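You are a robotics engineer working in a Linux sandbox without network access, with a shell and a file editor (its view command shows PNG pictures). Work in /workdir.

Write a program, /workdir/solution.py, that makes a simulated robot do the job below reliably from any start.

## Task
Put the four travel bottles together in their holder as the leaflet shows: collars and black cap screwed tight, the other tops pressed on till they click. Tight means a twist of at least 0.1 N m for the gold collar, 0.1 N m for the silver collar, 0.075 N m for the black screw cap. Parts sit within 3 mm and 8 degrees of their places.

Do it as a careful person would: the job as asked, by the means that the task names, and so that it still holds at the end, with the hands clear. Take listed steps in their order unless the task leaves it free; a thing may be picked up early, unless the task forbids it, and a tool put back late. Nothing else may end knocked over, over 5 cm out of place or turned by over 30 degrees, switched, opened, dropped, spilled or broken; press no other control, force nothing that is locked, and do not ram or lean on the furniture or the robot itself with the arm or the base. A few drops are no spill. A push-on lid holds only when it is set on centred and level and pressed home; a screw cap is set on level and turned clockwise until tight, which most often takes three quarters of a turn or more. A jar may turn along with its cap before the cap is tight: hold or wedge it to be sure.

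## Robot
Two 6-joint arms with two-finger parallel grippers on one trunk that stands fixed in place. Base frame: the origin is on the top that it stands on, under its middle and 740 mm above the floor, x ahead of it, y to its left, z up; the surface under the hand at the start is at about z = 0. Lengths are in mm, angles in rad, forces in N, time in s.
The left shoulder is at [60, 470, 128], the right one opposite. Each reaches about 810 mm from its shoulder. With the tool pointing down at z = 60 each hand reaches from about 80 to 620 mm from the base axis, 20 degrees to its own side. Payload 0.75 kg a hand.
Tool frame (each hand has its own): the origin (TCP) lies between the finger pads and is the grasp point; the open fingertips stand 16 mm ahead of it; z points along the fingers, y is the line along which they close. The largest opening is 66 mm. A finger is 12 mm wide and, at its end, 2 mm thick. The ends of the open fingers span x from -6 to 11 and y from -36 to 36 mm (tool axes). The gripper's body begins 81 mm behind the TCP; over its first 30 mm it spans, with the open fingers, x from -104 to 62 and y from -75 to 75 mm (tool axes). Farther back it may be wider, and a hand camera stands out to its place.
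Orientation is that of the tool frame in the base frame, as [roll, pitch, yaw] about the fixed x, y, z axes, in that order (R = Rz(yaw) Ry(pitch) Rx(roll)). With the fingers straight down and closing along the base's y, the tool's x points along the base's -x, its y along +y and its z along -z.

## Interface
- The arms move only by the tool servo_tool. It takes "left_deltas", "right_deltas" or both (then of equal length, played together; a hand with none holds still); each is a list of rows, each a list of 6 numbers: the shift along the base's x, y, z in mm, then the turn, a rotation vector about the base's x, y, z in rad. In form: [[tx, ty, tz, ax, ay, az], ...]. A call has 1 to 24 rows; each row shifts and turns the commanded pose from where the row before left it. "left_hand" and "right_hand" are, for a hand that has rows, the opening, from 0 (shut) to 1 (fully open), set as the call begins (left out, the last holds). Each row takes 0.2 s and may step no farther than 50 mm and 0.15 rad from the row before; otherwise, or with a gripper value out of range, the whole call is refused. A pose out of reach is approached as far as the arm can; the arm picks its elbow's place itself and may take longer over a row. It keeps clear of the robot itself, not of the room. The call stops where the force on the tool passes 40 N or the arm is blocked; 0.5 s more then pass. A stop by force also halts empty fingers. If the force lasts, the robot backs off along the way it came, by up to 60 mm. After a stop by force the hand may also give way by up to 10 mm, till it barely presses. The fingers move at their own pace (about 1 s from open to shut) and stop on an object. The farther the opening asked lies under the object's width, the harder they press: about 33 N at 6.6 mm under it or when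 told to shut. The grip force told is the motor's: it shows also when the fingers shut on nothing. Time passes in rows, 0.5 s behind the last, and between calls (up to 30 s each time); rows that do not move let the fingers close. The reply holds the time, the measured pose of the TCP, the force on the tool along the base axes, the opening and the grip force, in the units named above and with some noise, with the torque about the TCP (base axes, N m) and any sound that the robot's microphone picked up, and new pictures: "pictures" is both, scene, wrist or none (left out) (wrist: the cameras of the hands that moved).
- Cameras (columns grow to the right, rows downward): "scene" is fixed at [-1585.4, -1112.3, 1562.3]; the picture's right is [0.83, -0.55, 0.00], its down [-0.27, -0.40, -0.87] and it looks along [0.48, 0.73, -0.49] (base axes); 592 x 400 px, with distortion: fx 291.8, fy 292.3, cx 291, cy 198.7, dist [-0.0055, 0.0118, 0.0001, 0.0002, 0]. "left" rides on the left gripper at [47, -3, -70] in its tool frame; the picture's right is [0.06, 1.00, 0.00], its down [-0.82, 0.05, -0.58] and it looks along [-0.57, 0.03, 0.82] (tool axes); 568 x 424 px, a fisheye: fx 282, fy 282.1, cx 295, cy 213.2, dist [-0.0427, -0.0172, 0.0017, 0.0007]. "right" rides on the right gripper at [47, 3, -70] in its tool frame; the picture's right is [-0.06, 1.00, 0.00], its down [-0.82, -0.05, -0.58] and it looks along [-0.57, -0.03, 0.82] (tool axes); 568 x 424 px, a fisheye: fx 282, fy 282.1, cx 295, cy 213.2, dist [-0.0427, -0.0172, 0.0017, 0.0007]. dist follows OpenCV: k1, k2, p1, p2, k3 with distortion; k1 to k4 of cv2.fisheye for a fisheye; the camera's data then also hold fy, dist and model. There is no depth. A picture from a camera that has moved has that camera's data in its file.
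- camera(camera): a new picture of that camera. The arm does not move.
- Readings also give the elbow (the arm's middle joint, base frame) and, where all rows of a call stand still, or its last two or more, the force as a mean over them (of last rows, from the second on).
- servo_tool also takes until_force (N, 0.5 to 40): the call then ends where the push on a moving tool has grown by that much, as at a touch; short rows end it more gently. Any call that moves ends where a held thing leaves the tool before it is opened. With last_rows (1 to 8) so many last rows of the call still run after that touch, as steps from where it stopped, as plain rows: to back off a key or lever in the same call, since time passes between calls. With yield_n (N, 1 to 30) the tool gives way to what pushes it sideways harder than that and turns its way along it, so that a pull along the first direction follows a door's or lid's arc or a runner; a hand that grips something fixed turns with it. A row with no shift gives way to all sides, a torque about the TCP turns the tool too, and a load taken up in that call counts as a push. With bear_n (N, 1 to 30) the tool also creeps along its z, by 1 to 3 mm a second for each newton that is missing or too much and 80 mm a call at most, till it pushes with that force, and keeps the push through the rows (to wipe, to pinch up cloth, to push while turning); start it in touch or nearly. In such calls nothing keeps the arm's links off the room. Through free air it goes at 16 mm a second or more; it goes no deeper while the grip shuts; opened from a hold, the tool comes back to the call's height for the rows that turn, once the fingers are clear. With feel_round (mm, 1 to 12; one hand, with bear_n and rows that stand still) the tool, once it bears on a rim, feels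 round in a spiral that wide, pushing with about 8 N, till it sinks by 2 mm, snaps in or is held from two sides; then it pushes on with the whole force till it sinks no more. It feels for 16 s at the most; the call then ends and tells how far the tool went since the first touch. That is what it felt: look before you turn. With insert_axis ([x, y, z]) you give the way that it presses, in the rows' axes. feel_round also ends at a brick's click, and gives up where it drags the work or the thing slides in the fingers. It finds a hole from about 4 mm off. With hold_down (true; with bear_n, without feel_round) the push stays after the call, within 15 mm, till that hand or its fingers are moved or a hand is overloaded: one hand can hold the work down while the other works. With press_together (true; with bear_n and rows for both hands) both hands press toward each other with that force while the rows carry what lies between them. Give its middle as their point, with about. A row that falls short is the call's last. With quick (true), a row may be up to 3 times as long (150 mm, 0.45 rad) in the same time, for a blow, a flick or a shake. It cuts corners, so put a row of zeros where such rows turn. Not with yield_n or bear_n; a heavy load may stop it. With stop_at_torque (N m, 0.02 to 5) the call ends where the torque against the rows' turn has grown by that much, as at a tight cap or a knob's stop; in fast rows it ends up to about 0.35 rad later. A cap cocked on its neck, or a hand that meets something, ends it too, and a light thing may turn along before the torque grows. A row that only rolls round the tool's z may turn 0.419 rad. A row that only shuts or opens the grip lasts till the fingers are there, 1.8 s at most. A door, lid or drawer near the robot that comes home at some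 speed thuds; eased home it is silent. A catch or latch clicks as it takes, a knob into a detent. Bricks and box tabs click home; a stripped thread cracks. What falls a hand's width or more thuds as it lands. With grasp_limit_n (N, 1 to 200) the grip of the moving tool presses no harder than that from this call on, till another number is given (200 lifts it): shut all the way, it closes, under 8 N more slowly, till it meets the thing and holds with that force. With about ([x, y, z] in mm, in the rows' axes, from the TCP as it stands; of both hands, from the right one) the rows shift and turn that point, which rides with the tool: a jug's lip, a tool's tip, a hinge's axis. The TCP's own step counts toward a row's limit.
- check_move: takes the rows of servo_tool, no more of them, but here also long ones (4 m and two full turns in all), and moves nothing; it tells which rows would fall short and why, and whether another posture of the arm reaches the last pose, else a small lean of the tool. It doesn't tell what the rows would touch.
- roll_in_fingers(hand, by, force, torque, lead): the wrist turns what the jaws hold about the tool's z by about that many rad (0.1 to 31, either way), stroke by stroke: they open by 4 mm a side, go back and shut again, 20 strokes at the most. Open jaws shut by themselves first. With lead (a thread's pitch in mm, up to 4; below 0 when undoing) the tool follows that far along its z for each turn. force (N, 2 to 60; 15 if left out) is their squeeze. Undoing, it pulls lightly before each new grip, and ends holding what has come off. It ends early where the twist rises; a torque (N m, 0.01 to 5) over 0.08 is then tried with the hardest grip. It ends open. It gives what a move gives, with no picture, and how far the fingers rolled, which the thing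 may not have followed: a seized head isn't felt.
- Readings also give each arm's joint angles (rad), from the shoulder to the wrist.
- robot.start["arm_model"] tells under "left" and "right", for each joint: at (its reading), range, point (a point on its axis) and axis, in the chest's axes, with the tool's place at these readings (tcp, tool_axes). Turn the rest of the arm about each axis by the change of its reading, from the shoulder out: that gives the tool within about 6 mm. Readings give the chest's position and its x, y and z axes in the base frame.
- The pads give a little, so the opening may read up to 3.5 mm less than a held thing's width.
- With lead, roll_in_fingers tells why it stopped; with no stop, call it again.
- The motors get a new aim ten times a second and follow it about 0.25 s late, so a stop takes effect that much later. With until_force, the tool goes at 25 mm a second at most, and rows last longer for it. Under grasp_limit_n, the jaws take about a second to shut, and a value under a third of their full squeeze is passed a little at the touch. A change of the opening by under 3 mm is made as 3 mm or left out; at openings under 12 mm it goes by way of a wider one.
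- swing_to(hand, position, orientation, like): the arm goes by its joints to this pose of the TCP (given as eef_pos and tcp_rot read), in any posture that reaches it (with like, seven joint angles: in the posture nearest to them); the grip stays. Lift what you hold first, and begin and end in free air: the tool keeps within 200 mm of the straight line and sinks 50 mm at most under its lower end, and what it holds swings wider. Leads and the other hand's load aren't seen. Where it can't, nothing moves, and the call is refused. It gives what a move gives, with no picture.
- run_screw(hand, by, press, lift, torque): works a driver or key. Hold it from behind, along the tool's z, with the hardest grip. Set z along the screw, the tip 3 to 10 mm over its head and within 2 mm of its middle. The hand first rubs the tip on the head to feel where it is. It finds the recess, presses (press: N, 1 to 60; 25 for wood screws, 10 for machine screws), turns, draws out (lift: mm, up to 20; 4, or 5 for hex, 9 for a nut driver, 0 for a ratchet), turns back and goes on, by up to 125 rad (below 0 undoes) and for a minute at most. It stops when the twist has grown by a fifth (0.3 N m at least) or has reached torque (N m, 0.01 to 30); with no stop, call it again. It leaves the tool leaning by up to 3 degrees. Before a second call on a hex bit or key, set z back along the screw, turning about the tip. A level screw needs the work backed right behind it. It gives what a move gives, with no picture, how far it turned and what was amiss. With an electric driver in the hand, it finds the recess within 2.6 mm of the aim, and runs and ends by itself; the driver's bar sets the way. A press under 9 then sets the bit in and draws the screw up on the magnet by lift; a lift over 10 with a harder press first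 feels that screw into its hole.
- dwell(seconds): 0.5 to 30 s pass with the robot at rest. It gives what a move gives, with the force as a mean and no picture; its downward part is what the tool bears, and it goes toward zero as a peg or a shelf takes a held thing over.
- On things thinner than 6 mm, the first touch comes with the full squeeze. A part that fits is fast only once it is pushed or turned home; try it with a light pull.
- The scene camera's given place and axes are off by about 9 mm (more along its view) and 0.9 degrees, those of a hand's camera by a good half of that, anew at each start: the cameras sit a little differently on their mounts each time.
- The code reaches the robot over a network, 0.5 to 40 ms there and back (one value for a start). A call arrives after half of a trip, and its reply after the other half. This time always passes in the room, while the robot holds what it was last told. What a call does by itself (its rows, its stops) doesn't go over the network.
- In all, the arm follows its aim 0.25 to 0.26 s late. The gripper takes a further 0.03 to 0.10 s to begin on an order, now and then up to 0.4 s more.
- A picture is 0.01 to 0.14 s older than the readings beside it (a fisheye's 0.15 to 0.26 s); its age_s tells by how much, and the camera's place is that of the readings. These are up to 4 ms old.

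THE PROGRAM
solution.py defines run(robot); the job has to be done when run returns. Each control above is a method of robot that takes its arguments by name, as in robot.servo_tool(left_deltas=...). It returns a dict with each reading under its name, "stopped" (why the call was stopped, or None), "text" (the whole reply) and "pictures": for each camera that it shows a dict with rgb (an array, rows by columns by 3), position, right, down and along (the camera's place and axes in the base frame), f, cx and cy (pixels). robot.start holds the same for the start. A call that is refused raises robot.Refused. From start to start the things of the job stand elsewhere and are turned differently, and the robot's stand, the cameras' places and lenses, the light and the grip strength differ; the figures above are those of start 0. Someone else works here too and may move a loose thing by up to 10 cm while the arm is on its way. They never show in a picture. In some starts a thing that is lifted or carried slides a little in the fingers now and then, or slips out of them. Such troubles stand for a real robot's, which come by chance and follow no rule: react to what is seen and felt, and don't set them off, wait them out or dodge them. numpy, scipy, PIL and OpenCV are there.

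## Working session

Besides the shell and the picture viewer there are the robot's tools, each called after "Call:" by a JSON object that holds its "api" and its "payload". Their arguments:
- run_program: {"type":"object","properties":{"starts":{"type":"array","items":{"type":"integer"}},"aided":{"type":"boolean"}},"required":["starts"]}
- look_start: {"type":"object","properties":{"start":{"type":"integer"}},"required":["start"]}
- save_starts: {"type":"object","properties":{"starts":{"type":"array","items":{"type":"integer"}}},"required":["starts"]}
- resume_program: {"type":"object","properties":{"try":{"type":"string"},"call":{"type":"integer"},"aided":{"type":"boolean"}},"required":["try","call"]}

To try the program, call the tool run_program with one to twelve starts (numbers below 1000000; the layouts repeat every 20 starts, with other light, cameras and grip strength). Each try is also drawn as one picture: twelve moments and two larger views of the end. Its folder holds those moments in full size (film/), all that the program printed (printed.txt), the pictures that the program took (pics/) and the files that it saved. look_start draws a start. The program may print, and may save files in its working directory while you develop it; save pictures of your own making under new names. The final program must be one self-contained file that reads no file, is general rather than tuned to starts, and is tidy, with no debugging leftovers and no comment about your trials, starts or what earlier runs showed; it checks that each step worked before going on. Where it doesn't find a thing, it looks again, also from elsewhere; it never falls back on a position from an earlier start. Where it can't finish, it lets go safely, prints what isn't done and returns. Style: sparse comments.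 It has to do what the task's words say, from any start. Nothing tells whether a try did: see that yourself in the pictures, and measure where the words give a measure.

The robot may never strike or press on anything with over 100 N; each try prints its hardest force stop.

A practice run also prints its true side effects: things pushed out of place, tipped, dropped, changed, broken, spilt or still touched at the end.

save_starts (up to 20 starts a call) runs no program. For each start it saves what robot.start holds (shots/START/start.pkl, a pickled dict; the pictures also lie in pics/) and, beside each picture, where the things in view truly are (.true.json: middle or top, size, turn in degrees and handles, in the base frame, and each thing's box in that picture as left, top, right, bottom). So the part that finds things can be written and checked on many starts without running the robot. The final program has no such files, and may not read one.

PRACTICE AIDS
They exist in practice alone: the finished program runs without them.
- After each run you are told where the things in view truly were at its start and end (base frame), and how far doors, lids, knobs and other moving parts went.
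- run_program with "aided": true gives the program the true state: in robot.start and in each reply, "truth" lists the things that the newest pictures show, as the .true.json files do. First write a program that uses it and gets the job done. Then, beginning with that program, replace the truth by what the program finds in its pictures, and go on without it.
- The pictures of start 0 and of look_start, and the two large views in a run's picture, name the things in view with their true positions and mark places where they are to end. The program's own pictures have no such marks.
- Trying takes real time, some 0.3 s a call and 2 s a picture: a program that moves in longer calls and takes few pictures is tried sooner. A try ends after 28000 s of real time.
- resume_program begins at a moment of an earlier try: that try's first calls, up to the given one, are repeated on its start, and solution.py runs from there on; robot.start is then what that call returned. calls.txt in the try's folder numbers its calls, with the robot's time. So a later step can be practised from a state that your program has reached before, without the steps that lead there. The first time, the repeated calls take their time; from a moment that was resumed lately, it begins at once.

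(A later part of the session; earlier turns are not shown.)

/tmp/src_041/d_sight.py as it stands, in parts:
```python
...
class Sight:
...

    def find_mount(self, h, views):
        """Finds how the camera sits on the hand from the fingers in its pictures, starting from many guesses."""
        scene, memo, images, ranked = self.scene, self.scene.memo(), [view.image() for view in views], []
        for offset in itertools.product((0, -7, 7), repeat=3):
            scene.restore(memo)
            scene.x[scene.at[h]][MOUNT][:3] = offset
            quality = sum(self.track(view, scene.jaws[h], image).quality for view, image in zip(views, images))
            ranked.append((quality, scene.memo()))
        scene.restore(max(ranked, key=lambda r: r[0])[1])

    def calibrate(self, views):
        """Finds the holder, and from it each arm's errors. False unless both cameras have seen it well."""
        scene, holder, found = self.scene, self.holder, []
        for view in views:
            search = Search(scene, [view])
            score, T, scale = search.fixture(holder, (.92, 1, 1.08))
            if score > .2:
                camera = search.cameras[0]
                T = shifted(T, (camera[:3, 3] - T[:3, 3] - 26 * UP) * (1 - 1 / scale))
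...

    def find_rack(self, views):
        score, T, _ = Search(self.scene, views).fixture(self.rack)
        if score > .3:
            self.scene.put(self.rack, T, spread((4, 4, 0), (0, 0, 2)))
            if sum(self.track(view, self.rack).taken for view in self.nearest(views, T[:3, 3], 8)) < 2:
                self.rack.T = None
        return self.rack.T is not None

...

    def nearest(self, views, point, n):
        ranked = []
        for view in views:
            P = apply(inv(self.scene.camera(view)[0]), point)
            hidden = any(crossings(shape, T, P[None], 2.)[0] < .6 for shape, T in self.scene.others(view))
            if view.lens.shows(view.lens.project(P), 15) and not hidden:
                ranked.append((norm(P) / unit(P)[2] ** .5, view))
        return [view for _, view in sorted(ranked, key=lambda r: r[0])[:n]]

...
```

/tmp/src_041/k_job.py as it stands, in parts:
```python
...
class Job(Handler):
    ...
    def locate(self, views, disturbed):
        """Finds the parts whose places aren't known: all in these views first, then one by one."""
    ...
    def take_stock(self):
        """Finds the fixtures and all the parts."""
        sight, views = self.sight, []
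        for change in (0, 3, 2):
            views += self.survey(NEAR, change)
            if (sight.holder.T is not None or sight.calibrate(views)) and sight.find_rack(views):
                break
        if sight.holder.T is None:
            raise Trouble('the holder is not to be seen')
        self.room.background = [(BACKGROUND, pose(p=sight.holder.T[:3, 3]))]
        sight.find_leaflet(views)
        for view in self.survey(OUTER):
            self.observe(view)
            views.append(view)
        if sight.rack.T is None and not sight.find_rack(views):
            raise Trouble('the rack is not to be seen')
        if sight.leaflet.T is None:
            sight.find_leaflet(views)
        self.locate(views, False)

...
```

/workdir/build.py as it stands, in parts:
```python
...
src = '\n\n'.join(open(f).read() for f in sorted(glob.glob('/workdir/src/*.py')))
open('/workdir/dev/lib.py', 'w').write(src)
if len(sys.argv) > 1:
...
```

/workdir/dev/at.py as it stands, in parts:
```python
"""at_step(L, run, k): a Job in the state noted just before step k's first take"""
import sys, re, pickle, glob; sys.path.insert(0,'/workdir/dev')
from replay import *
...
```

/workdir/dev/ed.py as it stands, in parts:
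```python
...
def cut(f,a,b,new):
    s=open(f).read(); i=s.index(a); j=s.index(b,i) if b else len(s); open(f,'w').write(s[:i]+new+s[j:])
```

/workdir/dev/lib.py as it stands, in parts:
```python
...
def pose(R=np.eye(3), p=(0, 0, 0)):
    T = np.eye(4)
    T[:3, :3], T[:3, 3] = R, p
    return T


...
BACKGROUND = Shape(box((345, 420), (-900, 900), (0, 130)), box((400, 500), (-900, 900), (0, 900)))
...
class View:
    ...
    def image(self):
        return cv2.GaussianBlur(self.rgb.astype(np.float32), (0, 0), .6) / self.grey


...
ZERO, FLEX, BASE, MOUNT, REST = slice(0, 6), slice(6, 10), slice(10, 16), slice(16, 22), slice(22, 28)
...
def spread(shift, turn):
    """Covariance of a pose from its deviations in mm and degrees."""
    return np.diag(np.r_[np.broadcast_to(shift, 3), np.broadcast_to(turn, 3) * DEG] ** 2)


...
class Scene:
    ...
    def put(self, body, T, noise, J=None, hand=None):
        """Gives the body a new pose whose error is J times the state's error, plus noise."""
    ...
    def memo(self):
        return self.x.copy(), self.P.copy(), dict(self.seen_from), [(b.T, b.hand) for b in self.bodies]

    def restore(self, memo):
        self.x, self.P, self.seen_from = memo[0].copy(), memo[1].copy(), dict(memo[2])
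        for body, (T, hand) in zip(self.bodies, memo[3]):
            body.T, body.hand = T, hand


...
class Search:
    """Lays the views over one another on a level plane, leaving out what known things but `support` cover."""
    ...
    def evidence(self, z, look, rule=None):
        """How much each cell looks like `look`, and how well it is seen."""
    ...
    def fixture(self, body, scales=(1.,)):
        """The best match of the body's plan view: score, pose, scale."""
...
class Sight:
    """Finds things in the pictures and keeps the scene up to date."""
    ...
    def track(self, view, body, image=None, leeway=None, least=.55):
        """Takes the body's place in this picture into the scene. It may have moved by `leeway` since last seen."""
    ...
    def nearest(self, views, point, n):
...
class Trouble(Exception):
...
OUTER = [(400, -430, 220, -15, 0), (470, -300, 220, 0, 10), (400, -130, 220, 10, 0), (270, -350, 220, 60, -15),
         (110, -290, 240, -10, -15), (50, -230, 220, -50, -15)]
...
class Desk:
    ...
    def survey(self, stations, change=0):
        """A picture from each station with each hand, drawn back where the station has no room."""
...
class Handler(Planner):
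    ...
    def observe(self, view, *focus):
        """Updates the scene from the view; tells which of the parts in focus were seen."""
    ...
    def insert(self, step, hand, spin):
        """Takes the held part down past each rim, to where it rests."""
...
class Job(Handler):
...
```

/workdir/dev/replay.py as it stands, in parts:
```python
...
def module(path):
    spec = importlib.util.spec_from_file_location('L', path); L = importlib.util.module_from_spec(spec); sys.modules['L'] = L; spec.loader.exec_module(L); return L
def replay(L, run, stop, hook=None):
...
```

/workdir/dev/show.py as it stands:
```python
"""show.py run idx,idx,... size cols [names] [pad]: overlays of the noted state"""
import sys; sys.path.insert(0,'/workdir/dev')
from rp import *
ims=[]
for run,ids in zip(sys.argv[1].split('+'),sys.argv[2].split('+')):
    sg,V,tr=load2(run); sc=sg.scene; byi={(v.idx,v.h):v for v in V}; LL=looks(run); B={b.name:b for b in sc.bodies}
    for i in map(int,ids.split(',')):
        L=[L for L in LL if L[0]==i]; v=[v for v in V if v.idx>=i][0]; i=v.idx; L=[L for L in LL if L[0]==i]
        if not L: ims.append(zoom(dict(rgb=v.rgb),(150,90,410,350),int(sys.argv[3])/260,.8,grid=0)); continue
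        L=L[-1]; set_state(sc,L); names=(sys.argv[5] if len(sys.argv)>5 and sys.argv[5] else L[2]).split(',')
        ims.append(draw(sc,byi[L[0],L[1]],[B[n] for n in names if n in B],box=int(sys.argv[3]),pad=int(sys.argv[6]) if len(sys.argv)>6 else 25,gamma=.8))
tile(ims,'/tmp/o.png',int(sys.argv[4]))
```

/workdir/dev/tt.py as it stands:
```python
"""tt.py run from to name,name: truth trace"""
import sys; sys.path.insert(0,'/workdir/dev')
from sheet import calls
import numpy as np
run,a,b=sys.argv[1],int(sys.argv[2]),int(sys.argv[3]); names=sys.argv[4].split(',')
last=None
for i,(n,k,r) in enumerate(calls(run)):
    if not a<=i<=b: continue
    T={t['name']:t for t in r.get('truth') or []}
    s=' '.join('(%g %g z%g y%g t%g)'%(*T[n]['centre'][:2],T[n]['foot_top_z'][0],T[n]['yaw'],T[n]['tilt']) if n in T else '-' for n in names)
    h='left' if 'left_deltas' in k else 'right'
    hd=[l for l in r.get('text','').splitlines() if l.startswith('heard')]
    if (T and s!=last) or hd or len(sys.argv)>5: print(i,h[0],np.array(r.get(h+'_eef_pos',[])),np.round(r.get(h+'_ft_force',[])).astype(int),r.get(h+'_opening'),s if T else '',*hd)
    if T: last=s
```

```bash
cd /workdir; cat > /tmp/r1.py <<'E'
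import sys; sys.path.insert(0,'/workdir/dev')
from at import *
import cv2
L=module('/workdir/dev/lib.py')
run=sys.argv[1]; f0=L.Sight.find_rack; tiles=[]
def show(s,views):
    sc=s.scene; memo=sc.memo(); s.rack.T=None; se=L.Search(sc,views); score,T,_=se.fixture(s.rack); print(score,T[:3,3])
    like,seen=se.evidence(70,'wood',L.brightest); tiles.append(np.dstack([like*seen,like*seen,seen])[::-1,::-1]*255)
    for dy in range(-60,61,10):
        sc.restore(memo); sc.put(s.rack,T@L.pose(p=(0,dy,0)),L.spread((4,4,0),(0,0,2)))
        F=[s.track(v,s.rack) for v in s.nearest(views,T[:3,3]+[0,0,75],8)]
        print(dy,s.rack.T[:2,3].round(0),' '.join('%.2f/%d'%(f.quality,f.count) for f in F),'%.2f'%np.mean([f.quality for f in F]))
    sc.restore(memo)
def fr(s,views): show(s,views); print([len(s.nearest(views,np.array([345,-394,0]),8))]); r=f0(s,views); print(len(s.nearest(views,s.rack.T[:3,3],8))); return r
L.Sight.find_rack=fr
l0=L.Job.locate
def loc(j,views,d): show(j.sight,views); raise Done
L.Job.locate=loc
replay(L,run,27)
cv2.imwrite('/tmp/t.png',np.hstack(tiles).astype(np.uint8)[...,::-1])
E
python /tmp/r1.py 041_start296; grep -n "^NEAR\|^OUTER\|^CHANGES" -A2 src/*.py
```

```text
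0.6608217 [ 345. -396.    0.]
-60 [ 346. -462.] 0.79/112 0.62/184 0.71
-50 [ 346. -446.] 0.79/115 0.71/183 0.75
-40 [ 345. -431.] 0.90/122 0.82/181 0.86
-30 [ 345. -427.] 0.91/121 0.82/181 0.86
-20 [ 346. -423.] 0.92/120 0.81/181 0.87
-10 [ 347. -418.] 0.79/123 0.82/181 0.80
0 [ 346. -392.] 0.80/121 0.53/174 0.67
10 [ 346. -382.] 0.77/117 0.51/162 0.64
20 [ 346. -378.] 0.77/119 0.51/163 0.64
30 [ 346. -366.] 0.72/108 0.49/157 0.61
40 [ 346. -351.] 0.72/98 0.42/145 0.57
50 [ 346. -344.] 0.71/95 0.42/141 0.56
60 [ 347. -340.] 0.73/92 0.41/142 0.57
[4]
4
0.75902534 [ 345. -429.    0.]
-60 [ 343. -484.] 0.58/115 0.76/100 0.54/172 0.67/172 0.61/203 0.60/183 0.63
-50 [ 344. -481.] 0.58/114 0.78/99 0.55/173 0.66/174 0.61/202 0.59/185 0.63
-40 [ 344. -470.] 0.62/113 0.79/110 0.69/155 0.70/183 0.66/208 0.63/183 0.68
-30 [ 345. -464.] 0.63/111 0.78/113 0.71/153 0.70/184 0.67/205 0.62/181 0.69
-20 [ 345. -440.] 0.76/119 0.84/118 0.80/157 0.70/202 0.84/211 0.82/181 0.79
-10 [ 344. -432.] 0.93/123 0.91/119 0.93/159 0.77/213 0.86/211 0.82/181 0.87
0 [ 345. -429.] 0.93/122 0.92/119 0.93/159 0.78/212 0.86/212 0.83/181 0.87
10 [ 346. -422.] 0.74/122 0.75/124 0.78/158 0.77/215 0.87/209 0.81/179 0.79
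20 [ 345. -400.] 0.63/115 0.79/121 0.69/167 0.58/215 0.65/212 0.54/176 0.65
30 [ 346. -397.] 0.66/109 0.77/123 0.68/166 0.58/209 0.65/213 0.54/176 0.65
40 [ 346. -393.] 0.70/136 0.78/125 0.68/168 0.57/207 0.63/213 0.54/174 0.65
50 [ 346. -380.] 0.69/133 0.77/117 0.63/167 0.52/211 0.62/209 0.52/162 0.62
60 [ 347. -378.] 0.69/133 0.77/117 0.63/167 0.52/210 0.62/209 0.52/163 0.62
src/h_desk.py:4:NEAR = [(250, -110, 230, 25, 0), (300, -20, 210, 55, 15), (170, -60, 200, 0, 20), (140, -240, 220, 20, -12),
src/h_desk.py-5-        (260, -380, 220, 0, -5)]
src/h_desk.py:6:OUTER = [(400, -430, 220, -15, 0), (470, -300, 220, 0, 10), (400, -130, 220, 10, 0), (270, -350, 220, 60, -15),
src/h_desk.py-7-         (110, -290, 240, -10, -15), (50, -230, 220, -50, -15)]
src/h_desk.py:8:CHANGES = (0, 0, 0, 0, 0), (25, -30, 30, 25, 0), (-15, -20, -25, -20, 5), (0, 0, 50, 0, 0)
src/h_desk.py-9-PARKED = (250, -480, 260, 0, 0)
src/h_desk.py-10-
```

View /tmp/t.png

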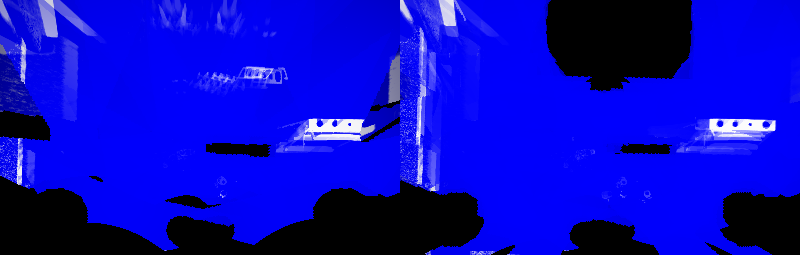

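```bash
cd /workdir; python - <<'E'
import sys; sys.path.insert(0,'dev')
from ed import *
cut('src/d_sight.py','    def find_mount(','    def calibrate(','''    def track_best(self, body, views, starts):
        """Tracks the body through the views from each of these states of the scene, and keeps the best outcome."""
        images, ranked = [view.image() for view in views], []
        for memo in starts:
            self.scene.restore(memo)
            quality = np.mean([self.track(view, body, image).quality for view, image in zip(views, images)])
            ranked.append((quality, self.scene.memo()))
        quality, memo = max(ranked, key=lambda r: r[0])
        self.scene.restore(memo)
        return quality

    def find_mount(self, h, views):
        """Finds how the camera sits on the hand, from the fingers in its pictures."""
        scene, starts = self.scene, []
        for offset in itertools.product((0, -7, 7), repeat=3):
            scene.x[scene.at[h]][MOUNT][:3] = offset
            starts.append(scene.memo())
        self.track_best(scene.jaws[h], views, starts)

''')
cut('src/d_sight.py','    def find_rack(','    def nearest(','''    def sketch(self, body, views):
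        """Places a fixture roughly, from its plan view."""
        body.T = None
        score, T, _ = Search(self.scene, views).fixture(body)
        if score > .3:
            self.scene.put(body, T, spread(0, 0))
        return body.T is not None

    def find_rack(self, views):
        scene, rack, starts = self.scene, self.rack, []
        if not self.sketch(rack, views):
            return False
        rough, memo, views = rack.T, scene.memo(), self.nearest(views, rack.T[:3, 3], 8)
        for along in range(-48, 49, 12):
            scene.put(rack, rough @ pose(p=(0, along, 0)), spread((4, 4, 0), (0, 0, 2)))
            starts.append(scene.memo())
        if len(views) > 1 and self.track_best(rack, views, starts) > .6:
            return True
        scene.restore(memo)
        return False

''')
cut('src/k_job.py','''            if (sight.holder.T is not None or sight.calibrate''','''        self.locate(views, False)''','''            if (sight.holder.T is not None or sight.calibrate(views)) and sight.sketch(sight.rack, views):
                break
        if sight.holder.T is None:
            raise Trouble('the holder is not to be seen')
        self.room.background = [(BACKGROUND, pose(p=sight.holder.T[:3, 3]))]
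        sight.sketch(sight.leaflet, views)
        for change in (0, 3, 2):
            outer, sight.rack.T = self.survey(OUTER, change), None
            for view in outer:
                self.observe(view)
            views += outer
            if sight.find_rack(views):
                break
        else:
            raise Trouble('the rack is not to be seen')
        if sight.leaflet.T is None:
            sight.sketch(sight.leaflet, views)
''')
E
grep -n "find_leaflet\|find_rack" dev/m_*.py; sed -n '/def fetch/,$p' src/k_job.py
```

```text
    def fetch(self, step):
        """Picks the part up; if it is hemmed in, a neighbour instead."""
        part = self.parts[step.name]
        if part.ends_in_doubt:
            self.check_end(part)
        near = [other for other in self.loose_parts() if other is not part and norm(other.middle - part.middle) < 90]
        for other in [part] + sorted(near, key=lambda other: norm(other.middle - part.middle)):
            lift, grasp = self.lift(other), self.plan(STEP_OF[other.name])
            if grasp:
                return self.take(STEP_OF[other.name], *grasp).rise(lift, free=False)
        raise Lost(part, 'no way to grip it')

    def deliver(self, step):
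        part = self.parts[step.name]
        hand = self.hands[part.hand]
        self.check_hold(hand)
        reluctance = 8 * (part.tries + part.ends_in_doubt) + step.slant_cost(part.T)
        place, spin = self.destination(step, self.grip.width, reluctance)
        if place.onward:
            return self.set_down(part, hand, place.T @ pose(rz(spin)))
        part.tries += 1
        self.insert(step, hand, spin)
        plumb = hand.tool[2, 2] < PLUMB
        if step.shallow and plumb:
            return self.press_or_lift(step, hand)
        if step.rest and not step.screwed:
            part.fast = self.press(hand, (10, 16, 22) if plumb else (), step.rest + 2)
        self.leave(step, hand)

    def screw(self, step):
        hand = self.take(step, *self.approach(step, [step.grips[0]], wound=True))
        self.parts[step.name].fast = self.stroke(step, hand)
        self.leave(step, hand)

    def click(self, step):
        """Presses the part home with the fingertips, unless it is narrow and isn't seen to stand there."""
        part, self.link.heard = self.parts[step.name], ''
        hand, goal, seen = self.come_to(step, *self.approach(step, step.pushes), opening=step.pushes[0].width)
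        part.pressed = True
        if seen or part.width > 25:
            hand.ease(goal(4))
            hand.settle(goal(4), height=2)
            hand.ease(goal(-1.5), speed=.1, free=False)
            part.fast = self.press(hand, (10, 16, 22, 28), step.rest + 6)
            hand.push(0, 1)
            self.leave(step, hand)

    def askew(self, step):
        return step.rest and self.base(step).T[2, 2] < math.cos(2.5 * DEG)

    def straighten(self, step):
        """Frees a bottle that has jammed aslant in its pocket, by its top."""
        part, bottle = self.parts[step.name], STEP_OF[step.bottle]
        hand = self.take(step, *self.approach(step, step.from_above))
        T = self.scene.placed(part)[0]
        level = pose(turn_onto(T[:3, 2], UP) @ T[:3, :3], self.target(bottle)[:3, 3] + step.seat * UP) @ inv(part.T)
        hand.ease(shifted(level, 3 * UP), free=False)
        hand.settle(shifted(level, 3 * UP))
        hand.ease(level, free=False)
        for other in STEPS:
            if self.parts[other.name] in self.stack(step):
                self.seat(other)
        self.leave(step, hand)

    def tug(self, step):
        """Grips a part that gave no click, to press it again."""
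        self.link.heard = ''
        self.press_or_lift(step, self.take(step, *self.approach(step, step.from_above)))

    def press_or_lift(self, step, hand):
        """Presses the gripped part home; failing a click, lifts it. It is fast if its bottle comes along."""
        part, bottle = self.parts[step.name], self.base(step)
        part.fast = self.press(hand, (10, 16, 22, 28), step.rest + 2)
        if part.fast:
            return self.leave(step, hand)
        hand.push(0, 1)
        low = hand.tool
        hand.rise(14, speed=.15, look=True, free=False)
        view = hand.view()
        image, standing, qualities = view.image(), bottle.T, []
        for share in (1, .6, 0):
            bottle.T = shifted(standing, share * (hand.tool[:3, 3] - low[:3, 3]))
            qualities.append(self.scene.fit(view, image, bottle, spread(.7, 1.5)).quality)
        part.pressed, part.fast = False, max(qualities) > qualities[-1]
        if part.fast:
            hand.ease(low, free=False)
            hand.push(5, 2)
            self.leave(step, hand)
        else:
            part.tries += 1
            self.bumped = True
            self.jostled(step)
            hand.rise(step.gates[0] + 10, free=False)

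    def recover(self, trouble):
        hand = self.hands[self.active]
        lost = trouble.part if isinstance(trouble, Lost) else None
        if hand.held and not self.grip.holds(hand.opening, 1):
            lost, self.in_doubt = hand.held, True
        if lost and lost.on is self.sight.rack:
            self.in_doubt = True
            for part in self.sight.borne_by(lost.on):
                part.lose(part.T)
        elif lost:
            lost.lose(self.scene.placed(lost)[0])
        hand.mishaps.append(hand.bound_for)
        if isinstance(trouble, Blocked):
            hand.arm.forget_aim()
        if not hand.held:
            hand.grip(STROKE if hand.tool[2, 3] > 150 else hand.opening + 8)
        if isinstance(trouble, Blocked):
            hand.arm.run([hand.raised(hand.arm.q, 30)], .3, free=False)

    def carry_out(self, step):
        part, troubles, straightened, placed = self.parts[step.name], 0, 0, None
        self.due = step
        for hand in self.hands.values():
            hand.mishaps.clear()
        for _ in range(40):
            held = self.hands[self.active].held
            part.home = shifted(self.target(step), step.rest * UP), self.base(step)
            try:
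                if held:
                    placed = None
                    self.deliver(STEP_OF[held.name])
                elif self.in_doubt:
                    self.in_doubt = False
                    self.take_stock_again()
                elif part.T is None:
                    if not self.seek(part):
                        if placed is None:
                            troubles += 2
                            raise Trouble('not found')
                        part.T, part.pressed = placed, True
                        self.seat(step)
                elif part.on is not self.base(step):
                    self.fetch(step)
                elif step.screwed and not part.fast:
                    self.screw(step)
                elif step.rest and not part.fast and (part.pressed or step.pointed):
                    self.tug(step)
                elif step.rest and not part.fast:
                    self.click(step)
                elif self.askew(step) and straightened < 2:
                    straightened += 1
                    self.straighten(step)
                else:
                    return
            except Trouble as trouble:
                troubles += 1
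                placed = part.T if part.on is self.base(step) else placed
                self.recover(trouble)
                if troubles > 8:
                    raise
        raise Trouble('too many tries')

    def lay_down(self, hand):
        """Lowers the held part right where it is until it touches, and lets go."""
        part = hand.held
        lowest = apply(self.scene.placed(part)[0], part.shape.corners)[:, 2].min()
        hand.rise(-lowest, speed=.1, free=False, until_force=12)
        self.release(part, hand)
        hand.rise(50)

    def withdraw(self):
        """Sets down whatever is held, and parks the hand."""
        hand, self.due = self.hands[self.active], None
        for attempt in range(4):
            try:
                if hand.held and attempt < 2:
                    self.deliver(STEP_OF[hand.held.name])
                elif hand.held:
                    self.lay_down(hand)
                return hand.travel(station(hand.h, *PARKED), STROKE)
            except Trouble as trouble:
                self.recover(trouble)
        hand.grip(STROKE)


def run(robot):
    job, open_steps = Job(robot), list(STEPS)
    try:
        job.take_stock()
        while open_steps:
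            job.carry_out(open_steps[0])
            open_steps.pop(0)
    except Exception as trouble:
        print(f'Stopped ({trouble}). Not in place: ' + ', '.join(step.name for step in open_steps))
    job.withdraw()
```

```bash
cd /workdir; sed -n '1,14p;50,$p' src/j_handle.py; grep -n "^STEPS" -B16 -A18 src/*.py | cut -d- -f3- | cut -c1-130
```

```text
# ---------------------------------------------------------------- handling one part

PECKS = (0, 0), (0, 0), (1, 0), (-1, 0), (0, 1), (0, -1), (2, 0), (-2, 0), (0, 2), (0, -2), (3, 0), (-3, 0)
FULL_TURN, TIGHT = 10., .1


class Handler(Planner):
    grip, bumped = None, False

    def leeways(self, part):
        """How far the part may have moved unnoticed: likely, and at most."""
        if part.hand:
            doubt = part.doubt(part.T, (2, .3, 2), (.7, 6 if self.bumped else 1.2, 3 * part.square), PAD)
        elif part.on is self.sight.holder:

    def hover(self, hand, tool, least, opening):
        """The lowest posture above the tool pose that has room all round."""
        found = None
        for z in range(int(least), int(least) + 100, 12):
            q = self.scene.joints_for(hand.h, shifted(tool, z * UP))
            found = found if q is None else q
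            if q is None or hand.gap_at(q, opening) > 11:
                break
        if found is None:
            raise Trouble('out of reach')
        return found

    def roomy(self, part, tool, most=18):
        """The widest opening, up to that much over the part's width, that leaves the fingers room."""
        widths = np.minimum(STROKE, self.grip.width + np.arange(most, 7, -10 / 3))
        return next((w for w in widths if self.room.gap(tool, w, [part], floor=6) > 3), widths[-1])

    def check_hold(self, hand):
        if not self.grip.holds(hand.opening, 1):
            raise Trouble('not in the fingers')

    def come_to(self, step, h, grip, spin, opening=None):
        """Brings the hand over the part, looking as it goes. Gives the hand, its goal, and whether the part showed."""
        part, hand, self.grip = self.parts[step.name], self.use(h), grip

        def goal(z=0.):
            tool = part.T @ pose(rz(spin)) @ inv(grip.T)
            lowest = apply(tool, fingers_apart(2 * grip.width))[:, 2].min()
            return shifted(tool, (z + max(0, .5 - lowest)) * UP)

        planned, opening = goal(), opening or self.roomy(part, goal())
        hand.travel(self.hover(hand, planned, 30, opening), opening, look=True)
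        for height in (part.height - grip.at + 9 if part.stance == UPRIGHT else part.width / 2 + 10, None):
            seen = self.watch(step, hand.view())
            if not seen and not height and part.on is not self.base(step):
                raise Lost(part)
            if norm(twist_to(planned, goal()) / [9, 9, 9, .25, .25, .25]) > 1:
                raise Trouble('not as it was')
            if height:
                hand.move(goal(height), look=True)
        return hand, goal, seen

    def take(self, step, h, grip, spin):
        part, (hand, goal, _) = self.parts[step.name], self.come_to(step, h, grip, spin)
        opening = hand.opening
        hand.ease(goal(), speed=.2)
        hand.settle(goal())
        if hand.miss(goal(), PAD)[2] > -4.5:
            hand.grip(0, 6)
        if not grip.holds(hand.opening):
            hand.grip(opening)
            hand.rise(40)
            raise Lost(part) if part.on is self.base(step) and not self.in_place(step) else Trouble('missed')
        self.scene.put_in_hand(part, h, 0.)
        self.sight.loosen(part, part.doubt(part.T, (.3, 1.5, .3), (2, 1, 1), PAD))
        heights = (grip.at,) if abs(grip.T[1, 2]) > .5 else (grip.at - 10, grip.at + 10)
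        self.scene.know(part, np.array([carry_over(z * part.T[:3, 2])[1] for z in heights]),
                        -np.array([apply(part.T, [0, 0, z])[1] for z in heights]), [.3] * len(heights))
        part.on, self.bumped = None, False
        return hand

    def release(self, part, hand):
        """Opens wide, since a thin wall can cling to a finger."""
        hand.push(0, 1)
        hand.grip(self.roomy(part, hand.tool, 48), 2)
        self.scene.let_go(part, 0.)

    def set_down(self, part, hand, T):
        """A part that wouldn't fit may lie otherwise than was thought, so it has to be found afresh."""
        def goal(z):
            return shifted(T @ inv(part.T), z * UP)

        hand.travel(self.hover(hand, goal(0), 20, hand.opening), look=True)
        self.check_hold(hand)
        self.observe(hand.view(), part)
        hand.move(goal(4))
        hand.ease(goal(0), free=False)
        hand.push(4, 2)
        self.check_hold(hand)
        self.release(part, hand)
        self.scene.put(part, T, part.doubt(T, (3, 3, .2), (.2, .2, 4)))
        hand.rise(40, look=True)
        if part.tries and part.name in ENDS_ALIKE or not self.observe(hand.view(), part)[0]:
            raise Lost(part)
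        part.tries = 0

    def sunk(self, hand, goal, point=PAD):
        """Whether the held part gets below the goal, if need be with a light push."""
        if hand.miss(goal, point)[2] < 0:
            hand.push(5, 3)
        return hand.miss(goal, point)[2] >= 0

    def peck(self, step, hand, goal, gate, ahead, across):
        """Aims the held part a little aside and lowers it; false where it lands on the rim."""
        part, left = self.parts[step.name], unit(hand.tool[:3, 1] * [1, 1, 0])
        point = apply(part.T, [0, 0, min(step.gates[0] - gate, self.grip.at)])
        aside = across * left + ahead * cross(left, UP)
        hand.ease(shifted(goal(gate + 4), aside), point, .2, look=True, free=False)
        self.check_hold(hand)
        self.watch(step, hand.view())
        hand.settle(shifted(goal(gate + 4), aside), point, .9, 2)
        hand.ease(shifted(goal(max(gate - 7, step.rest - 2 * (not step.shallow))), aside), point, .1, free=False)
        self.jostled(step)
        self.bumped = not self.sunk(hand, goal(max(gate - 4, step.rest + 3)), point)
        return not self.bumped

    def insert(self, step, hand, spin):
        """Takes the held part down past each rim, to where it rests."""
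        part = self.parts[step.name]

        def goal(z):
            return shifted(self.target(step) @ pose(rz(spin)) @ inv(part.T), z * UP)

        hand.travel(self.hover(hand, goal(0), step.gates[0] + 18, hand.opening), look=True)
        self.check_hold(hand)
        self.watch(step, hand.view())
        self.link.heard = ''
        if all(any(self.peck(step, hand, goal, gate, *aside) for aside in PECKS) for gate in step.gates):
            if step.shallow:
                hand.push(6, 3)
            else:
                hand.rise(hand.miss(goal(step.rest - 2), PAD)[2], speed=.12, free=False)
            if self.sunk(hand, goal(step.rest + 2)) or self.sunk(hand, goal(step.rest + 5)):
                return
        hand.rise(hand.miss(goal(step.gates[0] + 15), PAD)[2], speed=.2, free=False)
        raise Trouble('will not go in')

    def press(self, hand, forces, travel):
        """Bears down harder and harder till the part clicks, or the hand has sunk that far."""
        lowest = hand.tool[2, 3] - travel
        for force in forces:
            if 'snap' in self.link.heard or hand.tool[2, 3] < lowest or not hand.push(force, 3):
                break
        return 'snap' in self.link.heard

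    def stroke(self, step, hand):
        """Turns the gripped part by small steps as far as the wrist goes; true once the twist shows it is tight."""
        part, side, gripped = self.parts[step.name], SIDE[hand.h], hand.opening
        twists, over, line = part.twists, 0, hand.arm.q
        while side * hand.arm.q[5] < 2.7 and hand.opening > gripped - 1.5:
            running = np.median(twists) if len(twists) > 3 else .15
            roll = .06 if twists and twists[-1] > running + .06 else .2
            if not hand.push(4, 2, roll, line, still=0):
                break
            part.turned += roll
            twists.append(self.link.reply[hand.h + '_moment'][2])
            excess = twists[-1] - running - TIGHT
            over = over + 1 + (excess > .06) if excess > .01 else 0
            if over >= 4:
                hand.push(0, 1, -.05)
                part.stalls += 1
                return part.turned > .7 * FULL_TURN or part.stalls > 2
        return False

    def seat(self, step):
        """Notes the part as sitting on its place."""
        part, base = self.parts[step.name], self.base(step)
        turn = round(math.atan2(*(inv(base.T) @ part.T)[1::-1, 0]) / (math.pi / 2)) * math.pi / 2
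        above = 0 if part.fast else step.rest * max(0, 1 - part.turned / FULL_TURN)
        noise = spread((.6, .6, .1), (.2, .2, 2)) if part.square else spread((.3, .3, 1), (.5, .5, 0))
        self.scene.put_on(part, base, inv(base.T) @ self.target(step) @ pose(rz(turn), above * UP), noise)
        part.on = base

    def in_place(self, step):
        """Looks for the part on its place from the side."""
        view = self.look_at(self.parts[step.name].middle, np.arange(-90, 91, 30) * DEG)
        return bool(view) and self.watch(step, view)

    def leave(self, step, hand):
        """Lets go of the part on its place, and looks how it sits."""
        part = self.parts[step.name]
        if part.hand:
            self.release(part, hand)
        self.seat(step)
        self.jostled(step)
        hand.rise(35, look=True)
        if not (self.watch(step, hand.view()) or step.screwed or 'snap' in self.link.heard or self.in_place(step)):
            raise Lost(part)
                self.grips['corners', lean] = Grip(R, .55 * length - 4, 8, across_corners, 3 + np.roll(SKEW, 3))
            if name in HANGS and abs(lean) > 40:
                self.grips['tube', lean] = Grip(R, HANGS[name] / 2, 11.5, 2 * shape.solids[0].corners[:, 0].max(), 3.)
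            if name == 'gold collar' and abs(lean) > 40:
                self.grips['flange', lean] = Grip(R, 1, depth, 2 * shape.high[0], 4.)
        for side in (1, -1) if name in ROLLING else ():
            self.grips['ends', side] = Grip(rot([side * math.pi / 2, 0, 0]), length / 2, depth, length, 2., give=8.)
        self.pushes = [Grip(tool_axes(0, lean * DEG).T, length, 16, 6, aside=2.5) for lean in (0, 10, -10)]
        self.from_above = [self.grips[lean] for lean in (0, 15, -15) if lean in self.grips]
        self.pointed, self.shallow = name in HANGS, gates[-1] - rest < 3

    def slant_cost(self, hold):
        """A part that barely engages is pressed home before it is let go, which takes a grip from straight above."""
        return 12. * (self.shallow and hold[2, 2] > PLUMB)


src/i_plan.py:67:STEPS = [
    Step('spray bottle', None, 8, 0, [18], 69.5, 19.2, 11.5),
    Step('dropper bottle', None, 8, 0, [18], 63.5, 16.2, 11.5),
    Step('roller bottle', None, 8, 0, [18], 69.5, 14.2, 11.5),
    Step('dabber bottle', None, 8, 0, [18], 49.5, 16.2, 11.5),
    Step('spray pump', 'spray bottle', 12.5, 0, [61.5, 7.5], 71, 12.1, 10),
    Step('pipette', 'dropper bottle', 10.5, 0, [57.5], 67, 8.2, 10),
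    Step('roller ball', 'roller bottle', 66, 2.5, [8], 14, 14, 12.5),
    Step('glass stopper', 'dabber bottle', 12, 1, [42, 8], 54, 17.3, 9),
    Step('gold collar', 'spray bottle', 65, 5, [33, 11], 10, 27.2, 11.5, screwed=True),
    Step('silver collar', 'dropper bottle', 59, 4.5, [25, 12], 8.5, 24, 10.5, screwed=True),
    Step('black screw cap', 'roller bottle', 64, 4.5, [25, 10], 18, 22, 10, screwed=True),
    Step('spray head', 'spray bottle', 91, 6, [7], 8.5, 14, 10.5, 'spray pump'),
    Step('red bulb', 'dropper bottle', 73, 2, [11], 17, 17.8, 11.5, 'pipette'),
    Step('blue cap', 'spray bottle', 67, 2, [38, 12], 30, 33.7, 7)]
STEP_OF = {step.name: step for step in STEPS}


class Place:
```

```bash
cd /workdir; python dev/tt.py 041_start298 438 456 'spray head,spray pump,spray bottle' all | cut -c1-230; python dev/show.py 041_start298 440,441,450,455 330 4 "spray head,spray bottle,gold collar" 30; grep -h "spray head take" -A8 runs/04[01]*/out.txt | grep "press\|along\|peck" | cut -c1-100 | awk '{print $3,$4}' | sort | uniq -c; grep -h -B1 -A4 "along?" runs/0{37,38,39,40,41}*/out.txt | grep "along\|left" | cut -c1-110 | head -40
```

```text
438 r [305.8 -14.2  46.7] [-2  2 -5] 13.1 (302 -14 z28 y50 t0) (190 59 z20 y-58 t0) (190 59 z8 y0 t0)
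439 r [195.   59.9 141.6] [ -4 -19  -4] 13.1 (190 59 z124 y65 t0) (190 59 z20 y-58 t0) (190 59 z8 y0 t0)
440 r [193.8  61.5 129.4] [0 0 3] 13.1 (189 61 z111 y66 t0) (190 59 z20 y-58 t0) (190 59 z8 y0 t0)
441 r [195.   59.2 125.3] [ -2 -15  -2] 13.1 (190 59 z107 y65 t1) (190 59 z20 y-58 t0) (190 59 z8 y0 t0)
442 r [195.2  61.2 125.1] [ 3 13  0] 13.1 (191 61 z107 y66 t0) (190 59 z20 y-58 t0) (190 59 z8 y0 t0)
443 r [195.2  61.6 123.8] [ 5 20  4] 13.1 (191 61 z106 y66 t0) (190 59 z20 y-58 t0) (190 59 z8 y0 t0)
444 r [195.3  61.5 123.9] [ 0 -1  8] 13.1 (191 61 z106 y65 t0) (190 59 z20 y-58 t0) (190 59 z8 y0 t0)
445 r [195.3  61.5 123.9] [-1 -3  6] 13.1 (191 61 z106 y65 t0) (190 59 z20 y-58 t0) (190 59 z8 y0 t0)
446 r [195.3  61.3 123.8] [ -1 -10   9] 13.1 (191 61 z106 y65 t1) (190 59 z20 y-58 t0) (190 59 z8 y0 t0)
447 r [196.   61.7 122.9] [-2 -8 15] 13.1 (191 62 z105 y63 t5) (190 59 z20 y-58 t0) (190 59 z8 y0 t0)
448 r [196.2  62.7 115.3] [ 2  4 19] 13.0 (191 63 z99 y55 t35) (190 59 z20 y-58 t0) (190 59 z8 y0 t0)
449 r [196.8  62.7 117.2] [ -3 -14  -4] 13.0 (192 62 z101 y54 t35) (190 59 z22 y-58 t1) (191 60 z10 y0 t1)
450 r [197.2  63.1 132.8] [ -4 -19  -6] 13.0 (192 63 z116 y54 t35) (191 59 z37 y-58 t1) (191 60 z25 y0 t1)
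451 r [197.3  62.6 115.6] [ 5 22  2] 13.0 (192 62 z99 y54 t36) (191 59 z20 y-58 t1) (191 59 z8 y0 t1)
452 r [196.6  63.2 115.4] [3 8 9] 13.0 (192 63 z99 y54 t35) (190 59 z20 y-58 t0) (190 59 z8 y0 t0)
453 r [196.6  63.1 115.4] [-2 -7 -2] 13.0 (192 63 z99 y54 t35) (190 59 z20 y-58 t0) (190 59 z8 y0 t0)
454 r [197.2  62.5 115.7] [-2 -9 -4] 62.5 (192 63 z99 y54 t36) (190 59 z20 y-58 t0) (190 59 z8 y0 t0)
455 r [196.8  62.7 152.9] [ -4 -14  -4] 62.5 (192 63 z99 y54 t36) (190 59 z20 y-58 t0) (190 59 z8 y0 t0)
456 r [ 249.5 -480.7  260.2] [4 2 5] 66.0 (192 63 z99 y54 t36) (190 59 z20 y-58 t0) (190 59 z8 y0 t0)
      1 along? 0.65
      1 along? 0.67
      1 along? 0.73
     14 press False
     20 press True
[186 336s]    along? 0.69 62 (290 9 z22 yaw180 tilt1)
[186 336s]    along? 0.70 60 (290 9 z22 yaw180 tilt1)
[186 336s]    along? 0.60 42 (290 9 z22 yaw180 tilt1)
[191 344s]   left FAST [ 0. -0.  0.] (293 15 z97 yaw-42 tilt53) (290 10 z8 yaw180 tilt0)
[183 352s]    along? 0.49 61 (290 160 z8 yaw0 tilt0)
[183 352s]    along? 0.89 46 (290 160 z8 yaw0 tilt0)
[183 352s]    along? 0.93 41 (290 160 z8 yaw0 tilt0)
[191 365s] spray head take left 0 [165 94 z0 tilt0] (164 96 z0 yaw-90 tilt0)
[205 368s]    along? 0.99 41 (290 160 z20 yaw0 tilt1)
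[205 368s]    along? 0.98 40 (290 160 z20 yaw0 tilt1)
[205 368s]    along? 0.91 39 (290 160 z20 yaw0 tilt1)
[210 374s]   left FAST [ 0.1  0.1 -0.3] (290 161 z98 yaw7 tilt5) (290 160 z8 yaw0 tilt0)
[303 670s]    along? 0.50 60 (290 60 z8 yaw180 tilt0)
[303 670s]    along? 0.56 55 (290 60 z8 yaw180 tilt0)
[303 670s]    along? 0.93 40 (290 60 z8 yaw180 tilt0)
[311 688s] silver collar take left 0 [309 245 z-0 tilt0] (306 243 z0 yaw-10 tilt0)
[345 755s]    along? 0.49 62 (290 60 z8 yaw180 tilt0)
[345 755s]    along? 0.73 46 (290 60 z8 yaw180 tilt0)
[345 755s]    along? 0.89 41 (290 60 z8 yaw180 tilt0)
[374 812s]    along? 0.49 60 (290 60 z8 yaw-180 tilt0)
[374 812s]    along? 0.71 48 (290 60 z8 yaw-180 tilt0)
[374 812s]    along? 0.91 42 (290 60 z8 yaw-180 tilt0)
[384 838s] spray head take left 0 [120 93 z0 tilt0] (116 93 z0 yaw-76 tilt180)
[400 870s]    along? 0.52 60 (290 60 z8 yaw-180 tilt0)
[400 870s]    along? 0.72 47 (290 60 z8 yaw-180 tilt0)
[400 870s]    along? 0.90 41 (290 60 z8 yaw-180 tilt0)
[432 930s]    along? 0.44 63 (290 60 z8 yaw-180 tilt0)
[432 930s]    along? 0.50 54 (290 60 z8 yaw-180 tilt0)
[432 930s]    along? 0.79 41 (290 60 z8 yaw-180 tilt0)
[345 642s]    along? 0.61 45 (290 10 z8 yaw180 tilt1)
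[345 642s]    along? 0.89 42 (290 10 z8 yaw180 tilt1)
[345 642s]    along? 0.91 39 (290 10 z8 yaw180 tilt1)
[371 684s]    along? 0.54 51 (290 10 z8 yaw-180 tilt0)
[371 684s]    along? 0.78 44 (290 10 z8 yaw-180 tilt0)
[371 684s]    along? 0.96 39 (290 10 z8 yaw-180 tilt0)
[396 724s]    along? 0.64 45 (290 10 z8 yaw-180 tilt0)
[396 724s]    along? 0.87 41 (290 10 z8 yaw-180 tilt0)
[396 724s]    along? 0.94 40 (290 10 z8 yaw-180 tilt0)
[422 766s]    along? 0.63 47 (290 10 z8 yaw-180 tilt0)
[422 766s]    along? 0.68 43 (290 10 z8 yaw-180 tilt0)
```

View /tmp/o.png

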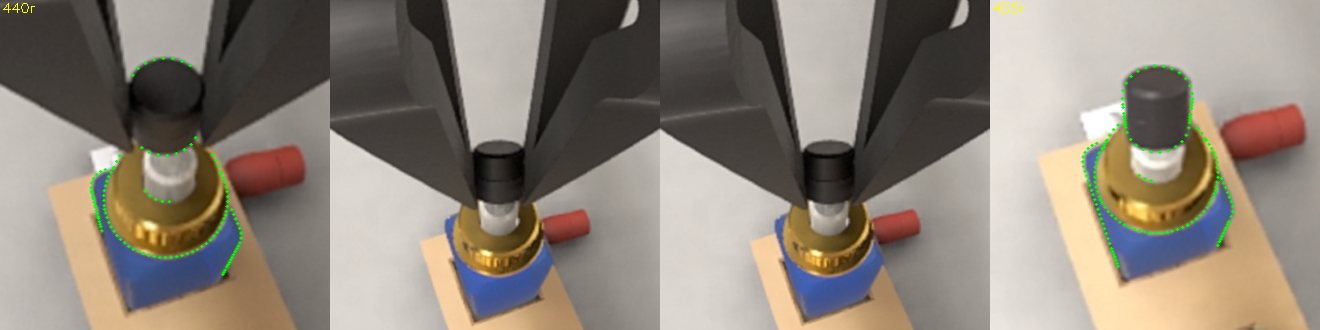

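```bash
cd /workdir; sed -n '/class Hand/,$p' src/g_hand.py; grep -n "^\[*44[0-4]" runs/041_start298/ctl.txt | cut -c1-200 | head; cat dev/tt.py | head -20
```

```text
class Hand:
    """Moves in the scene's true coordinates."""

    def __init__(self, link, h, sight, room):
        self.link, self.h, self.sight, self.scene, self.room = link, h, sight, sight.scene, room
        self.arm = Arm(link, h)
        self.bound_for, self.mishaps = self.arm.q, []

    @property
    def tool(self):
        return self.scene.tool(self.h)[0]

    @property
    def opening(self):
        return self.link.opening(self.h)

    @property
    def held(self):
        return next((b for b in self.scene.bodies if b.hand == self.h and b.T is not None), None)

    def gap_at(self, q, opening):
        load = self.held and (self.held.shape, self.held.T)
        return min(self.room.gap(self.scene.tool(self.h, q)[0], opening, load=load), self.room.arm_gap(self.h, q))

    def qualms(self, q):
        """The cost of going back to a posture in which something went wrong."""
        return sum(3 * math.exp(-(norm(q - mishap) / .35) ** 2) for mishap in self.mishaps)

    def raised(self, q, by):
        """The posture that much higher, drawn in toward the shoulder as far as need be."""
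        T = fk(self.h, q)
        inward = unit((shoulder(self.h) - T[:3, 3]) * [1, 1, 0])
        for back in (0, 25, 50, 80, -40, 120) if by else ():
            higher = ik(self.h, shifted(T, by * UP + back * inward))
            if slack(higher) > 0:
                return higher
        return q

    def route(self, goal, opening):
        """The posture after each row on the lowest way that keeps clear, even with its corners cut."""
        start, best = self.arm.q, (-np.inf, None)
        ends = [(fk(self.h, q)[:3, 3], .6 * self.gap_at(q, opening)) for q in (start, goal)]
        for detour, z in itertools.product(range(3), (0, 110, 160, 210, 270, 330)):
            a, b = (self.raised(q, max(0, z - p[2])) for q, (p, _) in zip((start, goal), ends))
            middle = (a + b) / 2
            if detour:
                middle[:5] = (middle[0], min(a[0], b[0]) - .3)[detour - 1], -.3, 1.7, 0, 1.5
            path = self.arm.paced_along(through([start, a, middle, b, goal]), .75 if self.held else .95)
            spare = 1.
            for q in through([start, *(path[1:] + path[:-1]) / 2, goal]):
                here = fk(self.h, q)[:3, 3]
                wanted = min([16] + [gap + .15 * norm(here - p) for p, gap in ends])
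                spare = min(spare, self.gap_at(q, opening) - wanted)
                if spare < min(best[0], 0):
                    break
            if spare > best[0]:
                best = spare, path
            if spare >= 0:
                break
        if best[0] < -10:
            raise Trouble('no clear way')
        return best[1]

    def travel(self, goal, opening=None, look=False):
        """Takes the joints to `goal` through free air."""
        self.bound_for = goal
        path = self.route(goal, max(self.opening, opening or 0))
        if not self.arm.follow(path, opening=opening, pictures='wrist' if look else 'none'):
            raise Blocked('stopped on the way')

    def line_to(self, goal):
        start = self.tool
        twist = twist_to(start, goal)
        n = int(max(norm(twist[:3]) / 8, norm(twist[3:]) / .05)) + 1
        path = [self.scene.joints_for(self.h, nudged(start, twist * k / n)) for k in range(1, n + 1)]
        if any(q is None for q in path):
            raise Trouble('out of reach')
        return path

    def move(self, goal, speed=.35, look=False, **options):
        return self.arm.run(self.line_to(goal), speed, pictures='wrist' if look else 'none', **options)

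    def rise(self, by, **options):
        while by > 10 and self.scene.joints_for(self.h, shifted(self.tool, by * UP)) is None:
            by -= 5
        return self.move(shifted(self.tool, by * UP), **options)

    def miss(self, goal, point):
        """The twist from the tool's pose to `goal`, about a point that rides with the tool."""
        return twist_to(self.tool @ pose(p=point), goal @ pose(p=point))

    def ease(self, goal, point=PAD, speed=.15, look=False, **options):
        """A short move. The waist follows small steps poorly, so it keeps still where the wrist can stand in."""
        path = self.line_to(goal)
        J = carry_over(goal[:3, :3] @ point) @ jacobian(self.h, path[-1])
        weights = np.array([1, 1, 1, 20, 20, 20])
        step = np.r_[1, np.linalg.lstsq(J[:, 1:] * weights[:, None], -J[:, 0] * weights, rcond=None)[0]]
        if norm((J @ step)[3:]) * abs(path[-1][0] - self.arm.q[0]) < DEG:
            path = [q + step * (self.arm.q[0] - q[0]) for q in path]
        return self.arm.run(path, speed, pictures='wrist' if look else 'none', **options)

    def settle(self, goal, point=PAD, within=1., height=1.2, tries=6):
        for _ in range(tries):
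            if self.arm.bearing:
                goal = shifted(goal, max(0, 1.5 - self.miss(goal, point)[2]) * UP)
            miss = self.miss(goal, point)
            there = norm(miss[:2]) < within and abs(miss[2]) < height and norm(miss[3:]) < 1.6 * DEG
            if there or self.link.reply['stopped'] or not self.ease(goal, point):
                break

    def push(self, force, rows=4, roll=0., line=None, **options):
        """Leads the joints by as much as it takes to bear down with that force, rolling the tool meanwhile.

        With `line`, a posture, the tool keeps to the upright line and the lean that it has there.
        """
        arm = self.arm
        q = arm.q + [0, 0, 0, 0, 0, SIDE[self.h] * roll]
        if line is not None:
            T, kept = fk(self.h, q), fk(self.h, line)
            q = ik(self.h, pose(turn_onto(T[:3, 2], kept[:3, 2]) @ T[:3, :3], [*kept[:2, 3], T[2, 3]]))
        lead = jacobian(self.h, q)[2] * -force / 1000 / STIFFNESS
        aim = q - arm.sag(q) + lead + np.clip(2 * lead, -arm.play, arm.play)
        return arm.send([arm.aim + (aim - arm.aim) * k / rows for k in range(1, rows + 1)], **options)

    def view(self):
        """The picture that came with the last move, or a new one."""
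        pictures = self.link.reply.get('pictures', {})
        picture = pictures.pop(self.h, None) or self.link.robot.camera(camera=self.h)['pictures'][self.h]
        return self.scene.view(self.h, picture)

    def grip(self, opening, rows=3):
        self.arm.send([], rows, opening)
207:440 r 3 0 mv [  0   1  48   3 -45  -2] err [ 2 -1 -5  2  3 -1] mm [-1.5  0.5  2. ] lead [-2 12 11 -1 -5 -4] play [ 4.8 11.   6.7  1.7  1.8  5.3]
208:441 r 2 1 mv [ 0  1  5 -7 -1  1] err [ 0  6 -6 -2 11  2] mm [ 0.1 -1.3 -1.1] lead [ 0  8  9  0 -9  4] play [ 4.8 11.   6.9  1.7  2.   5.3]
209:442 r 2 1 mv [  0  -6   6   2 -11  -2] err [ 0  6 -5  0  1  1] mm [ 0.2  0.6 -1.5] lead [  0 -15  10   2  -3  -6] play [ 4.8 11.1  6.9  1.7  2.   5.3]
210:443 r 2 0 mv [  0  -8  27   0 -20   0] err [ 0 -2 -4  0 -3 -2] mm [0.3 1.2 2.1] lead [ 0 -9 11  0  1  2] play [ 4.8 11.1  6.9  1.7  2.   5.3]
"""tt.py run from to name,name: truth trace"""
import sys; sys.path.insert(0,'/workdir/dev')
from sheet import calls
import numpy as np
run,a,b=sys.argv[1],int(sys.argv[2]),int(sys.argv[3]); names=sys.argv[4].split(',')
last=None
for i,(n,k,r) in enumerate(calls(run)):
    if not a<=i<=b: continue
    T={t['name']:t for t in r.get('truth') or []}
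    s=' '.join('(%g %g z%g y%g t%g)'%(*T[n]['centre'][:2],T[n]['foot_top_z'][0],T[n]['yaw'],T[n]['tilt']) if n in T else '-' for n in names)
    h='left' if 'left_deltas' in k else 'right'
    hd=[l for l in r.get('text','').splitlines() if l.startswith('heard')]
    if (T and s!=last) or hd or len(sys.argv)>5: print(i,h[0],np.array(r.get(h+'_eef_pos',[])),np.round(r.get(h+'_ft_force',[])).astype(int),r.get(h+'_opening'),s if T else '',*hd)
    if T: last=s
```

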